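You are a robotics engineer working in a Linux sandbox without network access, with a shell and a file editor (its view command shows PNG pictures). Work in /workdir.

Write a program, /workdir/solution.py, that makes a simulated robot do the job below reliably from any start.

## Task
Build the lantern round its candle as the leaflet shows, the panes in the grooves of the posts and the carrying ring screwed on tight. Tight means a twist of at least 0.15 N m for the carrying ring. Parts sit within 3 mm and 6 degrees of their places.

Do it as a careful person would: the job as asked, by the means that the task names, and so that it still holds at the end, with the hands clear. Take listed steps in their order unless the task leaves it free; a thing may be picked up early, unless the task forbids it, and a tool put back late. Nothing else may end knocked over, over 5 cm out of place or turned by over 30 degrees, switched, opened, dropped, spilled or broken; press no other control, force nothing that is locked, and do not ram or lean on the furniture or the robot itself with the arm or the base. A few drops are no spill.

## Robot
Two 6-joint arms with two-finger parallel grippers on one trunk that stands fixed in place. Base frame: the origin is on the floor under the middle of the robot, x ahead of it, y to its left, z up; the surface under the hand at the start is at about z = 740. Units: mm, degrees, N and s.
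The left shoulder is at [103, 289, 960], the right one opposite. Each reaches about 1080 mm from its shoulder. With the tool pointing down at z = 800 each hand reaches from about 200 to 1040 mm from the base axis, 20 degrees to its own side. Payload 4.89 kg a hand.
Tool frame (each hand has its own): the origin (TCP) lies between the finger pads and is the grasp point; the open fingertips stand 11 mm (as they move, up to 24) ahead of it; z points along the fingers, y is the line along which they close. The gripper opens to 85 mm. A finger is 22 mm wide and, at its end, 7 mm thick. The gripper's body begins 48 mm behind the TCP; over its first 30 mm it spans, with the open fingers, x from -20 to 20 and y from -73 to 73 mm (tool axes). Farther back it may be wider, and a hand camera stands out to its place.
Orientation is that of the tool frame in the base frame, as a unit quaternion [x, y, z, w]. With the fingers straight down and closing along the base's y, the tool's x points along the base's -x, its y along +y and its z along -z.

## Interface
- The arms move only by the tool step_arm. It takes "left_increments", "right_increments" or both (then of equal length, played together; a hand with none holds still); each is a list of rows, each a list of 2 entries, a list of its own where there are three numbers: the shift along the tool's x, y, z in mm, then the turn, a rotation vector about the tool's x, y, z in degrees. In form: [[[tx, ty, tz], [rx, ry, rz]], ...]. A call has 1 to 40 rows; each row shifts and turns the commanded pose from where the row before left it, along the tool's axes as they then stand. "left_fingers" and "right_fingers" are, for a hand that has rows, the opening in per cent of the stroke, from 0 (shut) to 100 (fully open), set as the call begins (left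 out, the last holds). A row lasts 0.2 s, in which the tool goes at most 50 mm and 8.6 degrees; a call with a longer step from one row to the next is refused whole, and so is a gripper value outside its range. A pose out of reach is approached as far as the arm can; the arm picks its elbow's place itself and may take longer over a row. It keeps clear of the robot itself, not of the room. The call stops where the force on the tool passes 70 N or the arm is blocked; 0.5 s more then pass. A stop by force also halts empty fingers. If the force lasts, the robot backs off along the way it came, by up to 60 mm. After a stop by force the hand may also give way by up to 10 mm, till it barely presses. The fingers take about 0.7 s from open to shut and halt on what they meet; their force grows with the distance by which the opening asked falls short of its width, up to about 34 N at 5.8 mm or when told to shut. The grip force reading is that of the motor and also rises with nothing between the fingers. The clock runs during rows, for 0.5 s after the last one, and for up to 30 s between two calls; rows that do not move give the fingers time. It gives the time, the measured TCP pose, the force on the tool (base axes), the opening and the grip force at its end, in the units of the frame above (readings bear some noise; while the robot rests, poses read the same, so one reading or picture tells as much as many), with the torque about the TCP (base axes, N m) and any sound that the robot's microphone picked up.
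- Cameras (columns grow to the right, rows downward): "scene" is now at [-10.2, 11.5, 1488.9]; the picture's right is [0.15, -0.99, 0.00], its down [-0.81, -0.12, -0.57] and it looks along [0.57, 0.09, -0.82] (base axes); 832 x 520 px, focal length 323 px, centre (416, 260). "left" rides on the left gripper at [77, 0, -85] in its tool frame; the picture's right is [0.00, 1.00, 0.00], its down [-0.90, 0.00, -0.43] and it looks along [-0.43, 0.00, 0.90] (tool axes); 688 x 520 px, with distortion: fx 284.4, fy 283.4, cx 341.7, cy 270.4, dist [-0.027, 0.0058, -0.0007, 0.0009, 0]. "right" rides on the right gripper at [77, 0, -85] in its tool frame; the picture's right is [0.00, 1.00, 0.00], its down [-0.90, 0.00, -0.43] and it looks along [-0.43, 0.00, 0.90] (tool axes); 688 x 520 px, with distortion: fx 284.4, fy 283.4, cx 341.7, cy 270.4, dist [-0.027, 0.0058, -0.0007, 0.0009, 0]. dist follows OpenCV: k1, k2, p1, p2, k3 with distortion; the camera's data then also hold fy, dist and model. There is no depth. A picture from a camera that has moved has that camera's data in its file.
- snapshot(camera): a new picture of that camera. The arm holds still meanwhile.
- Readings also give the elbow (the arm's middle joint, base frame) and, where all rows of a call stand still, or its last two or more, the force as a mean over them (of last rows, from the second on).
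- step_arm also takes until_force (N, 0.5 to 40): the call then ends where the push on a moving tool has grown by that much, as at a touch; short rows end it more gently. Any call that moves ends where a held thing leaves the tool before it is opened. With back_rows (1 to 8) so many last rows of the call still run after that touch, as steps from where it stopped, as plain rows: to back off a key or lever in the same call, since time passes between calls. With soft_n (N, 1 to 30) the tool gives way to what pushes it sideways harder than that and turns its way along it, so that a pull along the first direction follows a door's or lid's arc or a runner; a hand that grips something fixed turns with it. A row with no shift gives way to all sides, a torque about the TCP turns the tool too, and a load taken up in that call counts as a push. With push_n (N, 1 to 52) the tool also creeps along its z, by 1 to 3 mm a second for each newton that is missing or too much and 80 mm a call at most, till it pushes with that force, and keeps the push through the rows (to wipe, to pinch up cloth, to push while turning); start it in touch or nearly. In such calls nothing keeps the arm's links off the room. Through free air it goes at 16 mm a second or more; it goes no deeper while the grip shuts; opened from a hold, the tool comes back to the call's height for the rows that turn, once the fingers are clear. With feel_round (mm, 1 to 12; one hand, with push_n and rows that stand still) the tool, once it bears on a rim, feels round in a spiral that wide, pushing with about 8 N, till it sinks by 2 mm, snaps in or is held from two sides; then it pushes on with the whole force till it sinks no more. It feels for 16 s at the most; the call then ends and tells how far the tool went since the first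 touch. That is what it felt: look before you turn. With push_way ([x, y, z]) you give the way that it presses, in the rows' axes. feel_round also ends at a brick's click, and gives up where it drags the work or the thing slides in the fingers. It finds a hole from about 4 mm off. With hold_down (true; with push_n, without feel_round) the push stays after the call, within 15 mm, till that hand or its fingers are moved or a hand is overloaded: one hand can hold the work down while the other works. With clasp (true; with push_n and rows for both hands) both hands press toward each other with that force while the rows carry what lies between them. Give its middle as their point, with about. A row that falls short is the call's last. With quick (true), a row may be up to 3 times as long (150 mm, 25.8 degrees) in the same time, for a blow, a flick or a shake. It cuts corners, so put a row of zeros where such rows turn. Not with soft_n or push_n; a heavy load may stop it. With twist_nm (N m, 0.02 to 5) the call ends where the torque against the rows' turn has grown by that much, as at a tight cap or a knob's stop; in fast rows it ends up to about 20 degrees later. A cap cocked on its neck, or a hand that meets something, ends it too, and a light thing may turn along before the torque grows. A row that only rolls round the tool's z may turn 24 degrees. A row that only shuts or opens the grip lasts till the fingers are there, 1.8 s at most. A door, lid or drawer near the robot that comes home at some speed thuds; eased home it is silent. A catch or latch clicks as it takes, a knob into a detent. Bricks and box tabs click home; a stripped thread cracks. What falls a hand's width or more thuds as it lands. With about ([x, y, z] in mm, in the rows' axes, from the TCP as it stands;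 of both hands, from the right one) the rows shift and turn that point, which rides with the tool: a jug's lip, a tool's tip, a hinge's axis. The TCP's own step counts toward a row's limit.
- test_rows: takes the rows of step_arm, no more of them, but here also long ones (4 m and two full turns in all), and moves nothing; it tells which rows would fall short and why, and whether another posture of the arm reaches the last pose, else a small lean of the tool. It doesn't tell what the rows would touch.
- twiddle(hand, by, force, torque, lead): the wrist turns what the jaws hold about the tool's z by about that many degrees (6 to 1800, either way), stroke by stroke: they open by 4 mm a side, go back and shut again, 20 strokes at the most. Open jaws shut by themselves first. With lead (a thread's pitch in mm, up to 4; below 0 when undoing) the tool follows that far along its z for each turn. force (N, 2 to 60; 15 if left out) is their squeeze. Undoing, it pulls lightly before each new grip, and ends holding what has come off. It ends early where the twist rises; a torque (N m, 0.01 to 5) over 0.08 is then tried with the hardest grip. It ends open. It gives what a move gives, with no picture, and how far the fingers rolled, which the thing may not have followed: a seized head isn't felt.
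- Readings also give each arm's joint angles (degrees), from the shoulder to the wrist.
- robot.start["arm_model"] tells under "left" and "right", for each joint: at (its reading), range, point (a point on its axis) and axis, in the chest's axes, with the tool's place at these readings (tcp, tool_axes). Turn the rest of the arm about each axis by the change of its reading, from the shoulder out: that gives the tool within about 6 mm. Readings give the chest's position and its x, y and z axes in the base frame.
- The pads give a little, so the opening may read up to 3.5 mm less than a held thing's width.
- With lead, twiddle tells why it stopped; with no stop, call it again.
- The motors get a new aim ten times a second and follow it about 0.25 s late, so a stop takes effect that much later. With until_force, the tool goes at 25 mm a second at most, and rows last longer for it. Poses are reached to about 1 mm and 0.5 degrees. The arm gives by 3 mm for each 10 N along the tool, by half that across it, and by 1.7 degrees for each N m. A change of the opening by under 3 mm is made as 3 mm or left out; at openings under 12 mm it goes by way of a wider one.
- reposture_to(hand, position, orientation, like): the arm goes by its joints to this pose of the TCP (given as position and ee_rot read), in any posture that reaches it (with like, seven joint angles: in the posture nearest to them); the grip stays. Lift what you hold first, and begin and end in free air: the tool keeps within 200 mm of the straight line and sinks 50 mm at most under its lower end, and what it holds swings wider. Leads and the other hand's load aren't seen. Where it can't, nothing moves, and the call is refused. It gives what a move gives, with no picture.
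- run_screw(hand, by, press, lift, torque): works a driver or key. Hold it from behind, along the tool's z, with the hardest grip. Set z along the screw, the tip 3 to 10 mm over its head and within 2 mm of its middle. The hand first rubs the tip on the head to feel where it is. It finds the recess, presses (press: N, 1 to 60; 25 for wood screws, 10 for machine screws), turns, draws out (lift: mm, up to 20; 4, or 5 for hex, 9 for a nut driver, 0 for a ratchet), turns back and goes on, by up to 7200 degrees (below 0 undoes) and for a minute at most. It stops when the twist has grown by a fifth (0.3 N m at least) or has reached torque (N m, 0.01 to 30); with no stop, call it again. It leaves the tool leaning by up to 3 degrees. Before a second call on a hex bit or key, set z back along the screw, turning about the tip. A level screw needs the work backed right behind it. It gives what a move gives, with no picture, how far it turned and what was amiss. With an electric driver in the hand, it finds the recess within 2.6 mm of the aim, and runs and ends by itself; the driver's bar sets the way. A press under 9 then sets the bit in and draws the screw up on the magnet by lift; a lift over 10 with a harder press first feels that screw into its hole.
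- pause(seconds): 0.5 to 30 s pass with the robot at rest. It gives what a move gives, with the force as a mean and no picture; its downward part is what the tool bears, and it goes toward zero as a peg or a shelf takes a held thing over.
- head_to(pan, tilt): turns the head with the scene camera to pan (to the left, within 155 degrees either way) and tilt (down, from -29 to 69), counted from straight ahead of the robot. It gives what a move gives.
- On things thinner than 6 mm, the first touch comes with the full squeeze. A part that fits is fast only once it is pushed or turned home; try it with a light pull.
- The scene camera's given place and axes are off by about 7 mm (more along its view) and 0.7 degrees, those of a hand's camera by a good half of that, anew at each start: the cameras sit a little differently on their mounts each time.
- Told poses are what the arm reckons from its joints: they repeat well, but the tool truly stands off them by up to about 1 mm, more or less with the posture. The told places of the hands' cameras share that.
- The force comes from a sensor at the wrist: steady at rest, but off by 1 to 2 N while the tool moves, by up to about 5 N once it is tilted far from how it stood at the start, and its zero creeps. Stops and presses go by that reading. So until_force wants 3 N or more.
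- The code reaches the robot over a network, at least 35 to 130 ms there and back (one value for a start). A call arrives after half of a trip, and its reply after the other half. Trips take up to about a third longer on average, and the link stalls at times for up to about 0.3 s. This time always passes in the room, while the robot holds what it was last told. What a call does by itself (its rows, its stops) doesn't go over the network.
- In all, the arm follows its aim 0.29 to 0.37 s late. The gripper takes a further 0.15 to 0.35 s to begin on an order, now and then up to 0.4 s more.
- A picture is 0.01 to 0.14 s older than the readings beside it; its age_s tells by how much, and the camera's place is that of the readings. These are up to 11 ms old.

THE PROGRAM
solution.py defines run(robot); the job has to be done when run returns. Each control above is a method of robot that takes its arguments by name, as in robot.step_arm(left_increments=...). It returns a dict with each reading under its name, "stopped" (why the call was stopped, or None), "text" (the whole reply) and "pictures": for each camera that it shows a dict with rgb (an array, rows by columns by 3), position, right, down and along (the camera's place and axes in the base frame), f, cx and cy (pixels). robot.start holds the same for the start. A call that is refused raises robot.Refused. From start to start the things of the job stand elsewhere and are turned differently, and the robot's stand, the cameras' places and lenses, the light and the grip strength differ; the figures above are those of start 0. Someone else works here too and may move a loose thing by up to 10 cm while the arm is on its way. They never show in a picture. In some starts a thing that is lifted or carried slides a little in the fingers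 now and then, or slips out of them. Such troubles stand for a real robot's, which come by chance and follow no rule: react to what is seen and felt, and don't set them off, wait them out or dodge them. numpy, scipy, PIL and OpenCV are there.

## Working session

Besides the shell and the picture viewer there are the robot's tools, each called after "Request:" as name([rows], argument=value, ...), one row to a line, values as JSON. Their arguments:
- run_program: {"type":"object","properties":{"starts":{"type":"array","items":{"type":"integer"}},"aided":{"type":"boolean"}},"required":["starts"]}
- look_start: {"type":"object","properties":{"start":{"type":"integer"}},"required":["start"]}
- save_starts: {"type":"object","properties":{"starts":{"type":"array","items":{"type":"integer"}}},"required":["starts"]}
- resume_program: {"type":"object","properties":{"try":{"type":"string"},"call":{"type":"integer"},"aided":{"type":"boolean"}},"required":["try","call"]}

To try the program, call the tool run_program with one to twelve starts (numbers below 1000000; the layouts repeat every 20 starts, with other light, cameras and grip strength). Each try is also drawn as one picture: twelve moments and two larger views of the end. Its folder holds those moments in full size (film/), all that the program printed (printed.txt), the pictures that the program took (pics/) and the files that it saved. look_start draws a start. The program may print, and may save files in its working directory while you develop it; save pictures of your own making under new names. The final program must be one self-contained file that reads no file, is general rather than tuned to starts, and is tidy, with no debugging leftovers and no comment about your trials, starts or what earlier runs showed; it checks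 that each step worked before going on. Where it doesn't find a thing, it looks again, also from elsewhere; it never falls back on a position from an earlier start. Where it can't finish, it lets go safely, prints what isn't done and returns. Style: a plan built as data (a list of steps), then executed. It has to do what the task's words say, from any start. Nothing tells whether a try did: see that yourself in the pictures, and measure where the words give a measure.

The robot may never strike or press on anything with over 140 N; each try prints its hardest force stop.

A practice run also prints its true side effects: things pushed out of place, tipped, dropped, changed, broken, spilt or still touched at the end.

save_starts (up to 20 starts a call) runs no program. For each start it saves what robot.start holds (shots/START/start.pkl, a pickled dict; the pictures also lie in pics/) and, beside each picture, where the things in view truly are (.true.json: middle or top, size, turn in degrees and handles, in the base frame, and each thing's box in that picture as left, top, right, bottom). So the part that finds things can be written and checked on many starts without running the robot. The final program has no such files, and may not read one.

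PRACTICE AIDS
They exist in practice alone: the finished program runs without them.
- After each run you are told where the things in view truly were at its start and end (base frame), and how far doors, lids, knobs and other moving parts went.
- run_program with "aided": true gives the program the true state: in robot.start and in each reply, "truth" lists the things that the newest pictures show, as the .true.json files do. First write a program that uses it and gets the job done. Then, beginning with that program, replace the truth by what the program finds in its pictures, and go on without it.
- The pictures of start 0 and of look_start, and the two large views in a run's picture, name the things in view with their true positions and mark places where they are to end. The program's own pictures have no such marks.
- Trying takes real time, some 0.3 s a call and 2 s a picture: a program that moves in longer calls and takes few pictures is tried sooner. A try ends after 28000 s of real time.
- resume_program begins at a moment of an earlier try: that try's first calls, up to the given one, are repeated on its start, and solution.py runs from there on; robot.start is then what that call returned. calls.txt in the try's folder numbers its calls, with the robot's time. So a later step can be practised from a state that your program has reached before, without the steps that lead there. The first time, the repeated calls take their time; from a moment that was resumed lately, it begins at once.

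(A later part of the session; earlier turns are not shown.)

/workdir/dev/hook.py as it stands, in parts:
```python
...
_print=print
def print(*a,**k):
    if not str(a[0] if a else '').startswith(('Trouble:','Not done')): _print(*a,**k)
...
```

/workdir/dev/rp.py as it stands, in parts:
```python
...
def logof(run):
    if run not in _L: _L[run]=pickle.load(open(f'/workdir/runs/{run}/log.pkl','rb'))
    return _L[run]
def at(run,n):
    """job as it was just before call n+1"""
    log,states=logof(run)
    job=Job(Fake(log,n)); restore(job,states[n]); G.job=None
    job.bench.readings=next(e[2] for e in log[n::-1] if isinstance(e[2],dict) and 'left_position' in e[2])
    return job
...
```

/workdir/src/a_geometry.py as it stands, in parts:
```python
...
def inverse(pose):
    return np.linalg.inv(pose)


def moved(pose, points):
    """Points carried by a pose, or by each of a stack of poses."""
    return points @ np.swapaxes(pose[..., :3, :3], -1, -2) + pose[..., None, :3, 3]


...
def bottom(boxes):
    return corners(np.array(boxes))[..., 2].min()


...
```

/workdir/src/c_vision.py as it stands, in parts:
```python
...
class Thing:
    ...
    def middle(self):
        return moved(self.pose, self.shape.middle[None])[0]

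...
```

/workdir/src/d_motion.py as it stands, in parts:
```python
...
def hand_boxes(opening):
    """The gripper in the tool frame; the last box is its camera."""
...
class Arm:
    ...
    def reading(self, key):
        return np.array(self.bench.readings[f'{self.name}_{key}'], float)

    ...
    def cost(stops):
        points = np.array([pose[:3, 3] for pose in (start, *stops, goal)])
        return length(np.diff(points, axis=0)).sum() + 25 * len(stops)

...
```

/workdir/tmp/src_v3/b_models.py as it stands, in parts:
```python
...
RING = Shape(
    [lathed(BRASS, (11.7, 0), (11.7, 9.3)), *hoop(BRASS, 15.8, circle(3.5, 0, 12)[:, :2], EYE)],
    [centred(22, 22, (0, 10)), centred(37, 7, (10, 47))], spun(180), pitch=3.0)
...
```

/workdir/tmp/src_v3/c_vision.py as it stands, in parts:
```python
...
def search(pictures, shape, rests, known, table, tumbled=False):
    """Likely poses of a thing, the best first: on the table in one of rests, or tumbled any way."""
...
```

Request:
run_program(starts=[44,46,47,54,40,41,42,43,45,48,49,50], aided=true)

```text
start 44: the program ran to its end; ended at 846 s after 366 calls; force stops 0; side effects: none; picture: runs/031_start44/film.png
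truly, at the start (base frame, mm): battery candle middle [432.0, -359.0, 784.0], turned -48.0 degrees; corner post middle [403.0, 303.0, 838.0], turned -76.0 degrees; corner post middle [415.0, 256.0, 838.0], turned -76.0 degrees; corner post middle [427.0, 210.0, 838.0], turned -76.0 degrees; corner post middle [439.0, 163.0, 838.0], turned -76.0 degrees; framed pane middle [605.0, 395.0, 818.0], turned -14.0 degrees; framed pane middle [595.0, 358.0, 818.0], turned -14.0 degrees; framed pane middle [583.0, 309.0, 818.0], turned -14.0 degrees; framed pane middle [574.0, 272.0, 818.0], turned -14.0 degrees; lantern roof middle [609.0, -184.0, 778.0], turned 170.0 degrees; vent hood middle [443.0, -232.0, 745.0], turned 56.0 degrees; carrying ring middle [368.0, -39.0, 748.0], turned 39.0 degrees; post holder middle [421.0, 233.0, 754.0], turned -76.0 degrees; pane holder middle [589.0, 333.0, 752.0], turned -104.0 degrees; lantern base middle [540.0, 50.0, 757.0], turned -90.0 degrees; leaflet middle [833.0, -190.0, 873.0], turned -94.0 degrees
truly, at the end (base frame, mm): battery candle middle [539.0, 50.0, 811.0], turned -44.0 degrees; corner post middle [490.0, 100.0, 836.0], turned -91.0 degrees; corner post middle [590.0, 99.0, 836.0], turned 0.0 degrees; corner post middle [490.0, 0.0, 836.0], turned -1.0 degrees; corner post middle [590.0, -1.0, 836.0], turned -1.0 degrees; framed pane middle [541.0, 100.0, 836.0], turned -1.0 degrees; framed pane middle [490.0, 51.0, 836.0], turned -91.0 degrees; framed pane middle [590.0, 49.0, 836.0], turned -91.0 degrees; framed pane middle [540.0, 0.0, 836.0], turned -1.0 degrees; lantern roof middle [540.0, 50.0, 945.0], turned 179.0 degrees; vent hood middle [540.0, 51.0, 970.0], turned 46.0 degrees; carrying ring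 middle [540.0, 50.0, 1001.0], turned 127.0 degrees
The lantern is built.
[366   846] end; placed 12 real 1200 cpu 114

start 46: the program ran to its end; ended at 922 s after 385 calls; force stops 0; side effects: none; picture: runs/031_start46/film.png
truly, at the start (base frame, mm): battery candle middle [391.0, -201.0, 784.0], turned -21.0 degrees; corner post middle [403.0, 219.0, 838.0], turned -91.0 degrees; corner post middle [402.0, 171.0, 838.0], turned -91.0 degrees; corner post middle [401.0, 123.0, 838.0], turned -91.0 degrees; corner post middle [400.0, 75.0, 838.0], turned -91.0 degrees; framed pane middle [593.0, 269.0, 818.0], turned 22.0 degrees; framed pane middle [608.0, 234.0, 818.0], turned 22.0 degrees; framed pane middle [627.0, 188.0, 818.0], turned 22.0 degrees; framed pane middle [642.0, 152.0, 818.0], turned 22.0 degrees; lantern roof middle [572.0, -286.0, 778.0], turned -172.0 degrees; vent hood middle [375.0, -428.0, 745.0], turned -127.0 degrees; carrying ring middle [416.0, -291.0, 748.0], turned 9.0 degrees; pane holder middle [618.0, 211.0, 752.0], turned -68.0 degrees; leaflet middle [809.0, -263.0, 873.0], turned -101.0 degrees; lantern base middle [490.0, -50.0, 757.0], turned -90.0 degrees; post holder middle [401.0, 147.0, 754.0], turned -91.0 degrees
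truly, at the end (base frame, mm): battery candle middle [490.0, -51.0, 811.0], turned -15.0 degrees; corner post middle [440.0, 0.0, 836.0], turned -91.0 degrees; corner post middle [540.0, 0.0, 836.0], turned -1.0 degrees; corner post middle [440.0, -100.0, 836.0], turned -1.0 degrees; corner post middle [540.0, -101.0, 836.0], turned -1.0 degrees; framed pane middle [490.0, 0.0, 836.0], turned -1.0 degrees; framed pane middle [440.0, -50.0, 836.0], turned 89.0 degrees; framed pane middle [540.0, -50.0, 836.0], turned 89.0 degrees; framed pane middle [490.0, -100.0, 836.0], turned -1.0 degrees; lantern roof middle [490.0, -50.0, 945.0], turned -91.0 degrees; vent hood middle [490.0, -50.0, 970.0], turned -109.0 degrees; carrying ring middle [490.0, -50.0, 1001.0], turned 124.0 degrees
[236   532] !! sight: Trouble the roof is not where it was seen
[248   580] ## hunted roof 0.99/0.62/0.47 [ 551.5 -333.1  779.6] z.z=1.00 in None true [551.0, -332.0, 778.0] tilt 0 d=[ 0.5 -1.1  1.6]
The lantern is built.
[385   922] end; placed 12 real 1272 cpu 134

start 47: the program ran to its end; ended at 897 s after 379 calls; force stops 0; side effects: none; picture: runs/031_start47/film.png
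truly, at the start (base frame, mm): battery candle middle [522.0, -438.0, 784.0], turned 114.0 degrees; corner post middle [458.0, 314.0, 838.0], turned -100.0 degrees; corner post middle [449.0, 267.0, 838.0], turned -100.0 degrees; corner post middle [441.0, 220.0, 838.0], turned -100.0 degrees; corner post middle [432.0, 173.0, 838.0], turned -100.0 degrees; framed pane middle [707.0, 330.0, 818.0], turned -17.0 degrees; framed pane middle [696.0, 294.0, 818.0], turned -17.0 degrees; framed pane middle [681.0, 246.0, 818.0], turned -17.0 degrees; framed pane middle [670.0, 209.0, 818.0], turned -17.0 degrees; lantern roof middle [567.0, -234.0, 778.0], turned -160.0 degrees; vent hood middle [422.0, 58.0, 745.0], turned -59.0 degrees; carrying ring middle [424.0, -84.0, 748.0], turned -138.0 degrees; leaflet middle [872.0, -337.0, 873.0], turned -98.0 degrees; pane holder middle [688.0, 270.0, 752.0], turned -107.0 degrees; post holder middle [445.0, 244.0, 754.0], turned -100.0 degrees
truly, at the end (base frame, mm): battery candle middle [590.0, 0.0, 811.0], turned 114.0 degrees; corner post middle [540.0, 50.0, 836.0], turned -91.0 degrees; corner post middle [640.0, 49.0, 836.0], turned 179.0 degrees; corner post middle [540.0, -50.0, 836.0], turned 179.0 degrees; corner post middle [640.0, -51.0, 836.0], turned 179.0 degrees; framed pane middle [590.0, 50.0, 836.0], turned -1.0 degrees; framed pane middle [540.0, 0.0, 836.0], turned -91.0 degrees; framed pane middle [640.0, -1.0, 836.0], turned -91.0 degrees; framed pane middle [590.0, -50.0, 836.0], turned -1.0 degrees; lantern roof middle [590.0, 0.0, 945.0], turned 179.0 degrees; vent hood middle [589.0, 0.0, 970.0], turned -59.0 degrees; carrying ring middle [590.0, 0.0, 1001.0], turned -50.0 degrees
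[378   896] !! follow: Trouble the right arm was stopped: it fell short
The lantern is built.
[379   897] end; placed 12 real 1235 cpu 124

start 54: the program ran to its end; ended at 978 s after 409 calls; force stops 0; side effects: none; picture: runs/031_start54/film.png
truly, at the start (base frame, mm): battery candle middle [575.0, -81.0, 784.0], turned -49.0 degrees; corner post middle [356.0, 298.0, 838.0], turned -90.0 degrees; corner post middle [356.0, 250.0, 838.0], turned -90.0 degrees; corner post middle [357.0, 202.0, 838.0], turned -90.0 degrees; corner post middle [357.0, 154.0, 838.0], turned -90.0 degrees; framed pane middle [572.0, 384.0, 818.0], turned -1.0 degrees; framed pane middle [571.0, 346.0, 818.0], turned -1.0 degrees; framed pane middle [570.0, 296.0, 818.0], turned -1.0 degrees; framed pane middle [569.0, 258.0, 818.0], turned -1.0 degrees; lantern roof middle [524.0, -209.0, 778.0], turned 101.0 degrees; vent hood middle [354.0, -247.0, 745.0], turned -144.0 degrees; carrying ring middle [456.0, -380.0, 748.0], turned -99.0 degrees; pane holder middle [571.0, 321.0, 752.0], turned -91.0 degrees; leaflet middle [789.0, -183.0, 873.0], turned -106.0 degrees; lantern base middle [540.0, 50.0, 757.0], turned -90.0 degrees
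truly, at the end (base frame, mm): battery candle middle [541.0, 49.0, 811.0], turned 87.0 degrees; corner post middle [490.0, 100.0, 836.0], turned -91.0 degrees; corner post middle [590.0, 99.0, 836.0], turned -1.0 degrees; corner post middle [490.0, 0.0, 836.0], turned -1.0 degrees; corner post middle [590.0, -1.0, 836.0], turned -1.0 degrees; framed pane middle [540.0, 100.0, 836.0], turned -1.0 degrees; framed pane middle [490.0, 51.0, 836.0], turned -91.0 degrees; framed pane middle [590.0, 50.0, 836.0], turned -91.0 degrees; framed pane middle [540.0, 0.0, 836.0], turned -1.0 degrees; lantern roof middle [540.0, 50.0, 945.0], turned 89.0 degrees; vent hood middle [540.0, 50.0, 970.0], turned -141.0 degrees; carrying ring middle [540.0, 50.0, 1001.0], turned -48.0 degrees
[ 44   116] !! follow: Trouble the candle slipped out of the fingers
[ 58   158] ## hunted candle 0.91/0.99/0.85 [536.  -75.1 766.3] z.z=0.00 in None true [535.0, -74.0, 765.0] tilt 90 d=[ 1.  -1.1  1.3]
[407   970] BASE MOVED [541.   48.9 741.2  -0.1   0.   -1. ]
The lantern is built.
[409   978] end; placed 12 real 1331 cpu 133

start 40: the program ran to its end; ended at 900 s after 382 calls; force stops 0; side effects: none; picture: runs/031_start40/film.png
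truly, at the start (base frame, mm): battery candle middle [310.0, 84.0, 784.0], turned -82.0 degrees; corner post middle [399.0, 474.0, 838.0], turned -68.0 degrees; corner post middle [417.0, 430.0, 838.0], turned -68.0 degrees; corner post middle [435.0, 385.0, 838.0], turned -68.0 degrees; corner post middle [453.0, 341.0, 838.0], turned -68.0 degrees; framed pane middle [604.0, 425.0, 818.0], turned 16.0 degrees; framed pane middle [614.0, 388.0, 818.0], turned 16.0 degrees; framed pane middle [628.0, 340.0, 818.0], turned 16.0 degrees; framed pane middle [638.0, 304.0, 818.0], turned 16.0 degrees; lantern roof middle [396.0, -238.0, 778.0], turned 132.0 degrees; vent hood middle [541.0, -181.0, 745.0], turned -30.0 degrees; carrying ring middle [522.0, -19.0, 748.0], turned 136.0 degrees; lantern base middle [490.0, 100.0, 757.0], turned -90.0 degrees; leaflet middle [760.0, -153.0, 873.0], turned -96.0 degrees; pane holder middle [621.0, 364.0, 752.0], turned -74.0 degrees; post holder middle [426.0, 408.0, 754.0], turned -68.0 degrees
truly, at the end (base frame, mm): battery candle middle [491.0, 100.0, 811.0], turned -71.0 degrees; corner post middle [440.0, 150.0, 836.0], turned -91.0 degrees; corner post middle [540.0, 149.0, 836.0], turned -1.0 degrees; corner post middle [440.0, 50.0, 836.0], turned -1.0 degrees; corner post middle [540.0, 49.0, 836.0], turned -1.0 degrees; framed pane middle [491.0, 150.0, 836.0], turned -1.0 degrees; framed pane middle [440.0, 101.0, 836.0], turned 89.0 degrees; framed pane middle [540.0, 100.0, 836.0], turned 89.0 degrees; framed pane middle [490.0, 50.0, 836.0], turned -1.0 degrees; lantern roof middle [490.0, 100.0, 945.0], turned 89.0 degrees; vent hood middle [490.0, 100.0, 970.0], turned -29.0 degrees; carrying ring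 middle [490.0, 100.0, 1001.0], turned -31.0 degrees; post holder middle [426.0, 408.0, 754.0], turned -68.0 degrees
The lantern is built.
[382   900] end; placed 12 real 1257 cpu 128

start 41: the program ran to its end; ended at 865 s after 367 calls; force stops 0; side effects: none; picture: runs/031_start41/film.png
truly, at the start (base frame, mm): battery candle middle [424.0, 113.0, 784.0], turned 165.0 degrees; corner post middle [417.0, 347.0, 838.0], turned -110.0 degrees; corner post middle [401.0, 302.0, 838.0], turned -110.0 degrees; corner post middle [384.0, 257.0, 838.0], turned -110.0 degrees; corner post middle [368.0, 211.0, 838.0], turned -110.0 degrees; framed pane middle [559.0, 340.0, 818.0], turned -8.0 degrees; framed pane middle [553.0, 302.0, 818.0], turned -8.0 degrees; framed pane middle [546.0, 253.0, 818.0], turned -8.0 degrees; framed pane middle [541.0, 215.0, 818.0], turned -8.0 degrees; lantern roof middle [523.0, -196.0, 778.0], turned 163.0 degrees; vent hood middle [374.0, -108.0, 745.0], turned -171.0 degrees; carrying ring middle [378.0, -261.0, 748.0], turned 125.0 degrees; pane holder middle [550.0, 278.0, 752.0], turned -98.0 degrees; lantern base middle [540.0, 50.0, 757.0], turned -90.0 degrees; leaflet middle [810.0, -168.0, 873.0], turned -98.0 degrees; post holder middle [393.0, 279.0, 754.0], turned -110.0 degrees
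truly, at the end (base frame, mm): battery candle middle [540.0, 49.0, 811.0], turned 162.0 degrees; corner post middle [490.0, 100.0, 836.0], turned -91.0 degrees; corner post middle [590.0, 99.0, 836.0], turned 179.0 degrees; corner post middle [490.0, 0.0, 836.0], turned 179.0 degrees; corner post middle [590.0, -1.0, 836.0], turned 179.0 degrees; framed pane middle [540.0, 100.0, 836.0], turned -1.0 degrees; framed pane middle [490.0, 51.0, 836.0], turned -91.0 degrees; framed pane middle [590.0, 50.0, 836.0], turned -91.0 degrees; framed pane middle [540.0, 0.0, 836.0], turned -1.0 degrees; lantern roof middle [540.0, 50.0, 945.0], turned 179.0 degrees; vent hood middle [540.0, 50.0, 970.0], turned 180.0 degrees; carrying ring middle [540.0, 50.0, 1001.0], turned -50.0 degrees; post holder middle [393.0, 279.0, 754.0], turned -110.0 degrees
The lantern is built.
[367   865] end; placed 12 real 1218 cpu 126

start 42: the program ran to its end; ended at 960 s after 384 calls; force stops 0; side effects: none; picture: runs/031_start42/film.png
truly, at the start (base frame, mm): battery candle middle [363.0, 15.0, 784.0], turned -121.0 degrees; corner post middle [339.0, 296.0, 838.0], turned -65.0 degrees; corner post middle [360.0, 252.0, 838.0], turned -65.0 degrees; corner post middle [380.0, 209.0, 838.0], turned -65.0 degrees; corner post middle [400.0, 165.0, 838.0], turned -65.0 degrees; framed pane middle [581.0, 297.0, 818.0], turned -17.0 degrees; framed pane middle [570.0, 261.0, 818.0], turned -17.0 degrees; framed pane middle [556.0, 213.0, 818.0], turned -17.0 degrees; framed pane middle [544.0, 177.0, 818.0], turned -17.0 degrees; lantern roof middle [417.0, -413.0, 778.0], turned 92.0 degrees; vent hood middle [515.0, -228.0, 745.0], turned 6.0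 degrees; carrying ring middle [390.0, -132.0, 748.0], turned -81.0 degrees; pane holder middle [563.0, 237.0, 752.0], turned -107.0 degrees; leaflet middle [754.0, -221.0, 873.0], turned -109.0 degrees; post holder middle [370.0, 230.0, 754.0], turned -65.0 degrees; lantern base middle [490.0, 0.0, 757.0], turned -90.0 degrees
truly, at the end (base frame, mm): battery candle middle [489.0, -1.0, 811.0], turned -100.0 degrees; corner post middle [440.0, 50.0, 836.0], turned -91.0 degrees; corner post middle [540.0, 49.0, 836.0], turned -1.0 degrees; corner post middle [440.0, -50.0, 836.0], turned -1.0 degrees; corner post middle [540.0, -51.0, 836.0], turned -1.0 degrees; framed pane middle [490.0, 50.0, 836.0], turned -1.0 degrees; framed pane middle [440.0, 1.0, 836.0], turned -91.0 degrees; framed pane middle [540.0, 0.0, 836.0], turned -91.0 degrees; framed pane middle [490.0, -50.0, 836.0], turned -1.0 degrees; lantern roof middle [490.0, 0.0, 945.0], turned 89.0 degrees; vent hood middle [490.0, -1.0, 970.0], turned -5.0 degrees; carrying ring middle [490.0, 0.0, 1001.0], turned 127.0 degrees
The lantern is built.
[384   960] end; placed 12 real 1310 cpu 141

start 43: the program ran to its end; ended at 927 s after 399 calls; force stops 0; side effects: none; picture: runs/031_start43/film.png
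truly, at the start (base frame, mm): battery candle middle [703.0, -157.0, 784.0], turned -94.0 degrees; corner post middle [457.0, 228.0, 838.0], turned -77.0 degrees; corner post middle [468.0, 182.0, 838.0], turned -77.0 degrees; corner post middle [479.0, 135.0, 838.0], turned -77.0 degrees; corner post middle [490.0, 88.0, 838.0], turned -77.0 degrees; framed pane middle [628.0, 234.0, 818.0], turned -8.0 degrees; framed pane middle [623.0, 196.0, 818.0], turned -8.0 degrees; framed pane middle [616.0, 147.0, 818.0], turned -8.0 degrees; framed pane middle [611.0, 109.0, 818.0], turned -8.0 degrees; lantern roof middle [564.0, -492.0, 778.0], turned 30.0 degrees; vent hood middle [421.0, -127.0, 745.0], turned 133.0 degrees; carrying ring middle [456.0, -302.0, 748.0], turned 54.0 degrees; leaflet middle [897.0, -408.0, 873.0], turned -99.0 degrees; post holder middle [473.0, 158.0, 754.0], turned -77.0 degrees; pane holder middle [620.0, 172.0, 752.0], turned -98.0 degrees; lantern base middle [590.0, -100.0, 757.0], turned -90.0 degrees
truly, at the end (base frame, mm): battery candle middle [590.0, -100.0, 811.0], turned -102.0 degrees; corner post middle [540.0, -50.0, 836.0], turned -91.0 degrees; corner post middle [640.0, -50.0, 836.0], turned -1.0 degrees; corner post middle [540.0, -150.0, 836.0], turned -1.0 degrees; corner post middle [640.0, -150.0, 836.0], turned -1.0 degrees; framed pane middle [591.0, -50.0, 836.0], turned -1.0 degrees; framed pane middle [540.0, -99.0, 836.0], turned -91.0 degrees; framed pane middle [640.0, -100.0, 836.0], turned -91.0 degrees; framed pane middle [590.0, -150.0, 836.0], turned -1.0 degrees; lantern roof middle [590.0, -100.0, 945.0], turned -1.0 degrees; vent hood middle [589.0, -100.0, 970.0], turned 119.0 degrees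; carrying ring middle [590.0, -100.0, 1001.0], turned 129.0 degrees
The lantern is built.
[399   927] end; placed 12 real 1277 cpu 123

start 45: the program ran to its end; ended at 960 s after 404 calls; force stops 0; side effects: none; picture: runs/031_start45/film.png
truly, at the start (base frame, mm): battery candle middle [418.0, -136.0, 784.0], turned -18.0 degrees; corner post middle [310.0, 227.0, 838.0], turned -92.0 degrees; corner post middle [309.0, 179.0, 838.0], turned -92.0 degrees; corner post middle [308.0, 131.0, 838.0], turned -92.0 degrees; corner post middle [306.0, 83.0, 838.0], turned -92.0 degrees; framed pane middle [603.0, 291.0, 818.0], turned 14.0 degrees; framed pane middle [612.0, 254.0, 818.0], turned 14.0 degrees; framed pane middle [624.0, 205.0, 818.0], turned 14.0 degrees; framed pane middle [633.0, 168.0, 818.0], turned 14.0 degrees; lantern roof middle [474.0, -289.0, 778.0], turned -80.0 degrees; vent hood middle [410.0, -438.0, 745.0], turned 110.0 degrees; carrying ring middle [326.0, -329.0, 748.0], turned 69.0 degrees; pane holder middle [618.0, 229.0, 752.0], turned -76.0 degrees; leaflet middle [735.0, -230.0, 873.0], turned -109.0 degrees; lantern base middle [490.0, 0.0, 757.0], turned -90.0 degrees; post holder middle [308.0, 155.0, 754.0], turned -92.0 degrees
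truly, at the end (base frame, mm): battery candle middle [490.0, -1.0, 811.0], turned -19.0 degrees; corner post middle [440.0, 50.0, 836.0], turned -91.0 degrees; corner post middle [540.0, 50.0, 836.0], turned -1.0 degrees; corner post middle [440.0, -50.0, 836.0], turned -1.0 degrees; corner post middle [540.0, -50.0, 836.0], turned -1.0 degrees; framed pane middle [490.0, 50.0, 836.0], turned -1.0 degrees; framed pane middle [440.0, 1.0, 836.0], turned -91.0 degrees; framed pane middle [540.0, 0.0, 836.0], turned -91.0 degrees; framed pane middle [490.0, -50.0, 836.0], turned -1.0 degrees; lantern roof middle [490.0, 0.0, 945.0], turned -91.0 degrees; vent hood middle [490.0, 0.0, 970.0], turned 119.0 degrees; carrying ring middle [490.0, 0.0, 1001.0], turned -54.0 degrees
[154   341] !! sight: Trouble the pane has moved
The lantern is built.
[404   960] end; placed 12 real 1300 cpu 130

start 48: the program ran to its end; ended at 959 s after 390 calls; force stops 0; side effects: none; picture: runs/031_start48/film.png
truly, at the start (base frame, mm): battery candle middle [481.0, -201.0, 784.0], turned -94.0 degrees; corner post middle [533.0, 380.0, 838.0], turned -97.0 degrees; corner post middle [528.0, 332.0, 838.0], turned -97.0 degrees; corner post middle [522.0, 284.0, 838.0], turned -97.0 degrees; corner post middle [517.0, 237.0, 838.0], turned -97.0 degrees; framed pane middle [678.0, 296.0, 818.0], turned 38.0 degrees; framed pane middle [701.0, 266.0, 818.0], turned 38.0 degrees; framed pane middle [732.0, 226.0, 818.0], turned 38.0 degrees; framed pane middle [755.0, 196.0, 818.0], turned 38.0 degrees; lantern roof middle [672.0, -209.0, 778.0], turned 28.0 degrees; vent hood middle [485.0, 38.0, 745.0], turned -136.0 degrees; carrying ring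 middle [522.0, -53.0, 748.0], turned -167.0 degrees; pane holder middle [716.0, 246.0, 752.0], turned -52.0 degrees; post holder middle [525.0, 308.0, 754.0], turned -97.0 degrees; lantern base middle [640.0, 50.0, 757.0], turned -90.0 degrees
truly, at the end (base frame, mm): battery candle middle [640.0, 49.0, 811.0], turned -104.0 degrees; corner post middle [590.0, 100.0, 836.0], turned -91.0 degrees; corner post middle [690.0, 99.0, 836.0], turned 179.0 degrees; corner post middle [590.0, 0.0, 836.0], turned 179.0 degrees; corner post middle [690.0, -1.0, 836.0], turned 179.0 degrees; framed pane middle [640.0, 100.0, 836.0], turned -1.0 degrees; framed pane middle [590.0, 50.0, 836.0], turned 89.0 degrees; framed pane middle [690.0, 50.0, 836.0], turned 89.0 degrees; framed pane middle [640.0, 0.0, 836.0], turned -1.0 degrees; lantern roof middle [640.0, 50.0, 945.0], turned -1.0 degrees; vent hood middle [641.0, 50.0, 970.0], turned -131.0 degrees; carrying ring middle [640.0, 50.0, 1001.0], turned -50.0 degrees; post holder middle [525.0, 308.0, 754.0], turned -97.0 degrees
[389   957] !! follow: Trouble the right arm was stopped: it fell short
The lantern is built.
[390   959] end; placed 12 real 1298 cpu 138

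start 49: the program ran to its end; ended at 965 s after 416 calls; force stops 0; side effects: none; picture: runs/031_start49/film.png
truly, at the start (base frame, mm): battery candle middle [342.0, -4.0, 784.0], turned 149.0 degrees; corner post middle [347.0, 331.0, 838.0], turned -101.0 degrees; corner post middle [338.0, 284.0, 838.0], turned -101.0 degrees; corner post middle [329.0, 237.0, 838.0], turned -101.0 degrees; corner post middle [319.0, 190.0, 838.0], turned -101.0 degrees; framed pane middle [482.0, 342.0, 818.0], turned 13.0 degrees; framed pane middle [490.0, 305.0, 818.0], turned 13.0 degrees; framed pane middle [501.0, 256.0, 818.0], turned 13.0 degrees; framed pane middle [510.0, 219.0, 818.0], turned 13.0 degrees; lantern roof middle [501.0, -349.0, 778.0], turned 137.0 degrees; vent hood middle [601.0, -172.0, 745.0], turned -13.0 degrees; carrying ring middle [463.0, -203.0, 748.0], turned 28.0 degrees; leaflet middle [795.0, -207.0, 873.0], turned -102.0 degrees; pane holder middle [496.0, 280.0, 752.0], turned -77.0 degrees; post holder middle [333.0, 261.0, 754.0], turned -101.0 degrees; lantern base middle [490.0, 0.0, 757.0], turned -90.0 degrees
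truly, at the end (base frame, mm): battery candle middle [490.0, -1.0, 811.0], turned 131.0 degrees; corner post middle [440.0, 50.0, 836.0], turned -90.0 degrees; corner post middle [540.0, 49.0, 836.0], turned 179.0 degrees; corner post middle [440.0, -50.0, 836.0], turned 179.0 degrees; corner post middle [540.0, -51.0, 836.0], turned 179.0 degrees; framed pane middle [490.0, 50.0, 836.0], turned -1.0 degrees; framed pane middle [440.0, 0.0, 836.0], turned -91.0 degrees; framed pane middle [540.0, -1.0, 836.0], turned -91.0 degrees; framed pane middle [489.0, -50.0, 836.0], turned -1.0 degrees; lantern roof middle [490.0, 0.0, 945.0], turned 179.0 degrees; vent hood middle [490.0, 0.0, 970.0], turned -9.0 degrees; carrying ring middle [490.0, 0.0, 1001.0], turned -52.0 degrees; pane holder middle [496.0, 280.0, 752.0], turned -77.0 degrees
[319   728] !! follow: Trouble the carrying ring slipped out of the fingers
[330   750] ## hunted carrying ring 0.96/0.78/0.58 [ 357.7 -101.5  749. ] z.z=-0.22 in None true [358.0, -101.0, 748.0] tilt 102 d=[-0.3 -0.5  1. ]
The lantern is built.
[416   965] end; placed 12 real 1286 cpu 121

start 50: the program ran to its end; ended at 882 s after 364 calls; force stops 0; side effects: none; picture: runs/031_start50/film.png
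truly, at the start (base frame, mm): battery candle middle [338.0, -487.0, 784.0], turned -93.0 degrees; corner post middle [433.0, 304.0, 838.0], turned -110.0 degrees; corner post middle [417.0, 259.0, 838.0], turned -110.0 degrees; corner post middle [400.0, 214.0, 838.0], turned -110.0 degrees; corner post middle [384.0, 169.0, 838.0], turned -110.0 degrees; framed pane middle [668.0, 226.0, 818.0], turned -16.0 degrees; framed pane middle [657.0, 189.0, 818.0], turned -16.0 degrees; framed pane middle [643.0, 142.0, 818.0], turned -16.0 degrees; framed pane middle [632.0, 105.0, 818.0], turned -16.0 degrees; lantern roof middle [399.0, -244.0, 778.0], turned -86.0 degrees; vent hood middle [466.0, -464.0, 745.0], turned -23.0 degrees; carrying ring middle [327.0, 75.0, 748.0], turned 105.0 degrees; leaflet middle [793.0, -356.0, 873.0], turned -110.0 degrees; pane holder middle [650.0, 165.0, 752.0], turned -106.0 degrees; post holder middle [409.0, 236.0, 754.0], turned -110.0 degrees; lantern base middle [490.0, -50.0, 757.0], turned -90.0 degrees
truly, at the end (base frame, mm): battery candle middle [490.0, -50.0, 811.0], turned -71.0 degrees; corner post middle [440.0, 0.0, 836.0], turned -91.0 degrees; corner post middle [540.0, -1.0, 836.0], turned 179.0 degrees; corner post middle [440.0, -100.0, 836.0], turned 179.0 degrees; corner post middle [540.0, -101.0, 836.0], turned 179.0 degrees; framed pane middle [491.0, 0.0, 836.0], turned -1.0 degrees; framed pane middle [440.0, -50.0, 836.0], turned -91.0 degrees; framed pane middle [540.0, -51.0, 836.0], turned -91.0 degrees; framed pane middle [490.0, -100.0, 836.0], turned -1.0 degrees; lantern roof middle [490.0, -50.0, 945.0], turned -91.0 degrees; vent hood middle [491.0, -50.0, 970.0], turned -19.0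 degrees; carrying ring middle [490.0, -50.0, 1001.0], turned -117.0 degrees
The lantern is built.
[364   882] end; placed 12 real 1234 cpu 125
```

```bash
cd /workdir; cat > dev/stats.py <<'E'
import glob,re,sys,collections
for f in sorted(glob.glob(f'/workdir/runs/{sys.argv[1]}_*/dev.txt')):
    s=[]; kind=''; miss=collections.Counter(); tw=[]; tilt=0; slid=[]
    for l in open(f):
        m=re.search(r'take (left|right) (.*) cost.*tilt (\d+)',l)
        if m: kind=m.group(2).split()[-1]; tilt=m.group(3)
        m=re.search(r'sounded (\S+) tips (\S+)',l)
        if m: s.append(f'{kind}@{tilt}:{m.group(1)}/{m.group(2)}')
        if '] miss' in l: miss[kind]+=1
        m=re.search(r'twist (\S+)',l)
        if m: tw.append(float(m.group(1)))
        m=re.search(r'in hand seen \[(.*?)\] used \[(.*?)\].*d=\[(.*?)\]',l)
        if m:
            u=[float(v) for v in m.group(2).split()]; d=[float(v) for v in m.group(3).split()]
            if max(map(abs,u))>4 or max(map(abs,d))>3: slid.append(f'{kind}{[round(v) for v in u]}e{[round(v) for v in d]}'.replace(' ',''))
    print(f.split('/')[-2][4:],' '.join(s),dict(miss),'tw',tw[-3:],' '.join(slid[:5]))
E
python3 dev/stats.py 031
```

```text
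start40 hood@0:-0.9/0.5 ring@17:-1.2/1.4 ring@36:-1.3/0.9 {} tw [0.15, 0.2, 0.25] ring[1,0,-4]e[-2,0,3]
start41 hood@0:-1.5/1.9 ring@46:-4.0/1.3 {} tw [0.25, 0.28, 0.34] 
start42 hood@0:-1.9/1.8 ring@0:-1.5/1.2 ring@46:-4.0/0.9 {} tw [0.2, 0.25, 0.35] post[1,0,16]e[1,0,2] ring[2,0,-5]e[0,-1,4]
start43 hood@0:-1.7/1.8 ring@46:-3.9/1.0 {'ring': 3} tw [0.09, 0.13, 0.31] 
start44 hood@0:-2.0/1.5 ring@46:-4.0/1.9 {} tw [0.15, 0.23, 0.3] ring[1,0,-5]e[2,1,4]
start45 hood@0:-1.9/1.4 ring@36:-1.9/1.6 ring@36:-1.9/0.9 {'post': 1} tw [0.2, 0.26, 0.39] 
start46 hood@0:-1.4/1.6 ring@46:-3.4/1.7 {} tw [0.23, 0.2, 0.32] post[1,-1,-2]e[1,0,3] ring[1,0,-2]e[0,-1,4]
start47 hood@0:-0.3/1.3 ring@46:-4.0/1.1 {'post': 1} tw [0.19, 0.29, 0.3] ring[3,-1,-5]e[2,-1,3]
start48 hood@0:0.4/1.2 ring@0:-0.9/1.1 ring@36:-0.8/1.2 {} tw [0.16, 0.2, 0.44] 
start49 hood@0:-0.8/1.4 ring@46:-3.1/0.9 ring@46:-3.2/1.2 {'post': 1} tw [0.14, 0.18, 0.29] candle[0,0,21]e[1,0,1] ring[2,0,-4]e[1,0,4] ring[3,0,-2]e[1,0,4]
start50 hood@0:-1.2/1.3 ring@46:-2.6/1.0 {} tw [0.21, 0.26, 0.29] 
start54 candle@45:-1.7/1.0 hood@0:-1.4/1.9 ring@0:-1.5/1.2 ring@36:-1.6/1.2 {} tw [0.17, 0.14, 0.36] pane[1,1,7]e[0,-1,1] ring[1,0,-3]e[0,0,3]
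```

```bash
cd /workdir; cat > tmp/t4.py <<'E'
exec(open('/workdir/dev/rp.py').read())
for run in ('031_start41','031_start42','031_start44','031_start45','031_start48'):
    log,st=logof(run); L=open(f'/workdir/runs/{run}/dev.txt').read().split('\n')
    for i,l in enumerate(L):
        if 'held 37' in l or 'held 38' in l or 'held 36' in l:
            n=int(l[1:4]); _print(run,[x for x in L[:i] if '] take' in x][-1][12:],L[i-1][12:])
            for k in (n-2,n,n+1,n+2):
                j=at(run,k); arm=j.hands.carry.arm; t=[t for t in log[k][2].get('truth',[]) if 'ring' in t['name']]
                if not t: continue
                told=inverse(arm.camera.offset)@arm.pose
                h=arm.hold if arm.load else inverse(arm.pose)@j.hands.carry.part.pose
                _print('  ',k,'true in tool',moved(inverse(told),np.array([t[0]['centre']]))[0],'tilt',t[0]['tilt'],'believed',moved(h,RING.middle[None])[0],'low corner',round(bottom(told@hand_boxes(arm.opening)),1),arm.reading('wrist_force'))
E
python3 tmp/t4.py
```

```text
031_start41 take right carrying ring cost 336 tool tilt 46 sounded -4.0 tips 1.3
   289 true in tool [-0.5 -0.2 20.3] tilt 102 believed [ 1.8  0.5 20.8] low corner 737.7 [-1.4  0.7  1.6]
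   291 true in tool [ 0.9  0.3 21.4] tilt 102 believed [ 2.5  0.  21.4] low corner 739.5 [-1.4 -0.4  4.7]
   292 true in tool [ 1.4 -0.1 21.3] tilt 102 believed [ 2.5  0.  21.4] low corner 813.8 [-0.8  0.2 -0.6]
   293 true in tool [ 1.4 -0.3 22.2] tilt 1 believed [ 2.5  0.  21.4] low corner 801.4 [-3.1  3.1  1.9]
031_start42 take right carrying ring cost 440 tool tilt 0 sounded -1.5 tips 1.2
   285 true in tool [-2.5  0.1 12.7] tilt 102 believed [-4.8  0.1 11.7] low corner 740.8 [ 0.8 -0.5  1.4]
   287 true in tool [-2.8  0.  16.5] tilt 102 believed [-5.1  0.  15.5] low corner 741.9 [ 0.5 -0.6  0.7]
   288 true in tool [-3.3 -0.  16.4] tilt 102 believed [-5.1  0.  15.5] low corner 816.7 [ 0.2 -0.6 -0.6]
   289 true in tool [-3.1 -0.1 16.5] tilt 102 believed [-5.1  0.  15.5] low corner 790.9 [ 0.3 -0.1 -0.1]
031_start42 take right carrying ring cost 336 tool tilt 46 sounded -4.0 tips 0.9
   305 true in tool [ 0.7 -0.7 19.8] tilt 102 believed [ 1.5 -0.2 21.1] low corner 738.3 [-2.1 -1.3 -0.4]
   307 true in tool [ 1.9 -0.7 21. ] tilt 102 believed [ 2.2  0.  21.5] low corner 739.7 [-2.4 -1.3  1.8]
   308 true in tool [ 1.9 -0.8 20.7] tilt 102 believed [ 2.2  0.  21.5] low corner 813.6 [-2.3 -1.5 -2.1]
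   309 true in tool [ 2.  -0.2 20.9] tilt 1 believed [ 2.2  0.  21.5] low corner 802.2 [-1.1  0.5  1.6]
031_start44 take right carrying ring cost 336 tool tilt 46 sounded -4.0 tips 1.9
   287 true in tool [ 0.3  0.6 19.6] tilt 102 believed [ 1.2 -0.3 21. ] low corner 738.1 [ 0.1  0.6 -0.8]
   289 true in tool [ 1.6 -0.5 20.9] tilt 102 believed [ 2.6  0.  22.4] low corner 740.0 [ 0.2  0.1 -1.4]
   290 true in tool [ 1.6 -0.3 20.5] tilt 102 believed [ 2.6  0.  22.4] low corner 814.7 [-0.1  0.1 -2. ]
   291 true in tool [ 1.2 -0.5 21.3] tilt 1 believed [ 2.6  0.  22.4] low corner 803.0 [-1.4  1.1 -0.8]
031_start45 take right carrying ring cost 368 tool tilt 36 sounded -1.9 tips 1.6
   304 true in tool [ 0.5  1.9 18.7] tilt 102 believed [ 0.9  0.6 18.3] low corner 740.3 [-1.1  0.7  1.9]
   306 true in tool [-1.9  0.4 21.6] tilt 102 believed [-2.  -0.  20.8] low corner 742.0 [-0.9 -0.1  1.2]
   307 true in tool [-2.   0.3 21.6] tilt 102 believed [-2.  -0.  20.8] low corner 817.0 [-1.   0.5  1. ]
   308 true in tool [-1.7  0.4 21.3] tilt 102 believed [-2.  -0.  20.8] low corner 791.6 [-1.3  0.5  1.3]
031_start45 take right carrying ring cost 356 tool tilt 36 sounded -1.9 tips 0.9
   326 true in tool [-0.  -0.8 18.2] tilt 102 believed [-1.   0.2 18.3] low corner 740.3 [-1.1  0.6  1.4]
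   328 true in tool [ 1.8  0.3 20.8] tilt 102 believed [ 0.8 -0.  20.8] low corner 741.2 [-1.1  0.9  1.6]
   329 true in tool [ 1.2  0.2 20.8] tilt 102 believed [ 0.8 -0.  20.8] low corner 816.9 [-1.4  0.5  0.3]
   330 true in tool [ 1.9  0.1 20.5] tilt 0 believed [ 0.8 -0.  20.8] low corner 799.7 [-1.3  0.2 -0.8]
031_start48 take right carrying ring cost 416 tool tilt 0 sounded -0.9 tips 1.1
   290 true in tool [-3.9  0.3 12.4] tilt 102 believed [-5.  -0.8 11.6] low corner 740.6 [0.3 0.2 1.5]
   292 true in tool [-4.6  0.1 16.2] tilt 102 believed [-4.7  0.  15.4] low corner 741.6 [0.4 0.1 0.4]
   293 true in tool [-4.7 -0.4 16.5] tilt 102 believed [-4.7  0.  15.4] low corner 816.9 [ 0.6  0.5 -0.5]
   294 true in tool [-4.   0.1 16. ] tilt 102 believed [-4.7  0.  15.4] low corner 790.4 [ 0.   0.9 -0.1]
031_start48 take right carrying ring cost 356 tool tilt 36 sounded -0.8 tips 1.2
   311 true in tool [ 0.1 -1.  18.6] tilt 102 believed [-0.5 -0.3 17.9] low corner 740.7 [0.8 0.5 0.8]
   313 true in tool [ 2.4 -0.2 21.5] tilt 102 believed [ 1.4  0.  20.7] low corner 742.2 [ 0.2  0.3 -0.1]
   314 true in tool [ 2.6 -0.5 21.4] tilt 102 believed [ 1.4  0.  20.7] low corner 817.2 [ 0.6  0.3 -1. ]
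   315 true in tool [ 2.3 -0.3 21.6] tilt 1 believed [ 1.4  0.  20.7] low corner 798.3 [0.2 0.3 1.3]
```

```bash
cd /workdir; ls; wc -l src/*; cat dev/build.sh; ls runs | tail -15
```

```text
dev
pics
runs
shots
solution.py
src
start0
tmp
  274 src/a_geometry.py
  117 src/b_models.py
  440 src/c_vision.py
  313 src/d_motion.py
  281 src/e_bench.py
  520 src/f_job.py
 1945 total
#!/bin/bash
cd /workdir; if [ "$1" = final ]; then cat src/*.py > solution.py; else cat src/*.py dev/hook.py $@ > solution.py; fi
python3 -c "import ast;ast.parse(open('/workdir/solution.py').read())" && wc -l solution.py
028_start37
029_start27
030_start27
031_start40
031_start41
031_start42
031_start43
031_start44
031_start45
031_start46
031_start47
031_start48
031_start49
031_start50
031_start54
```

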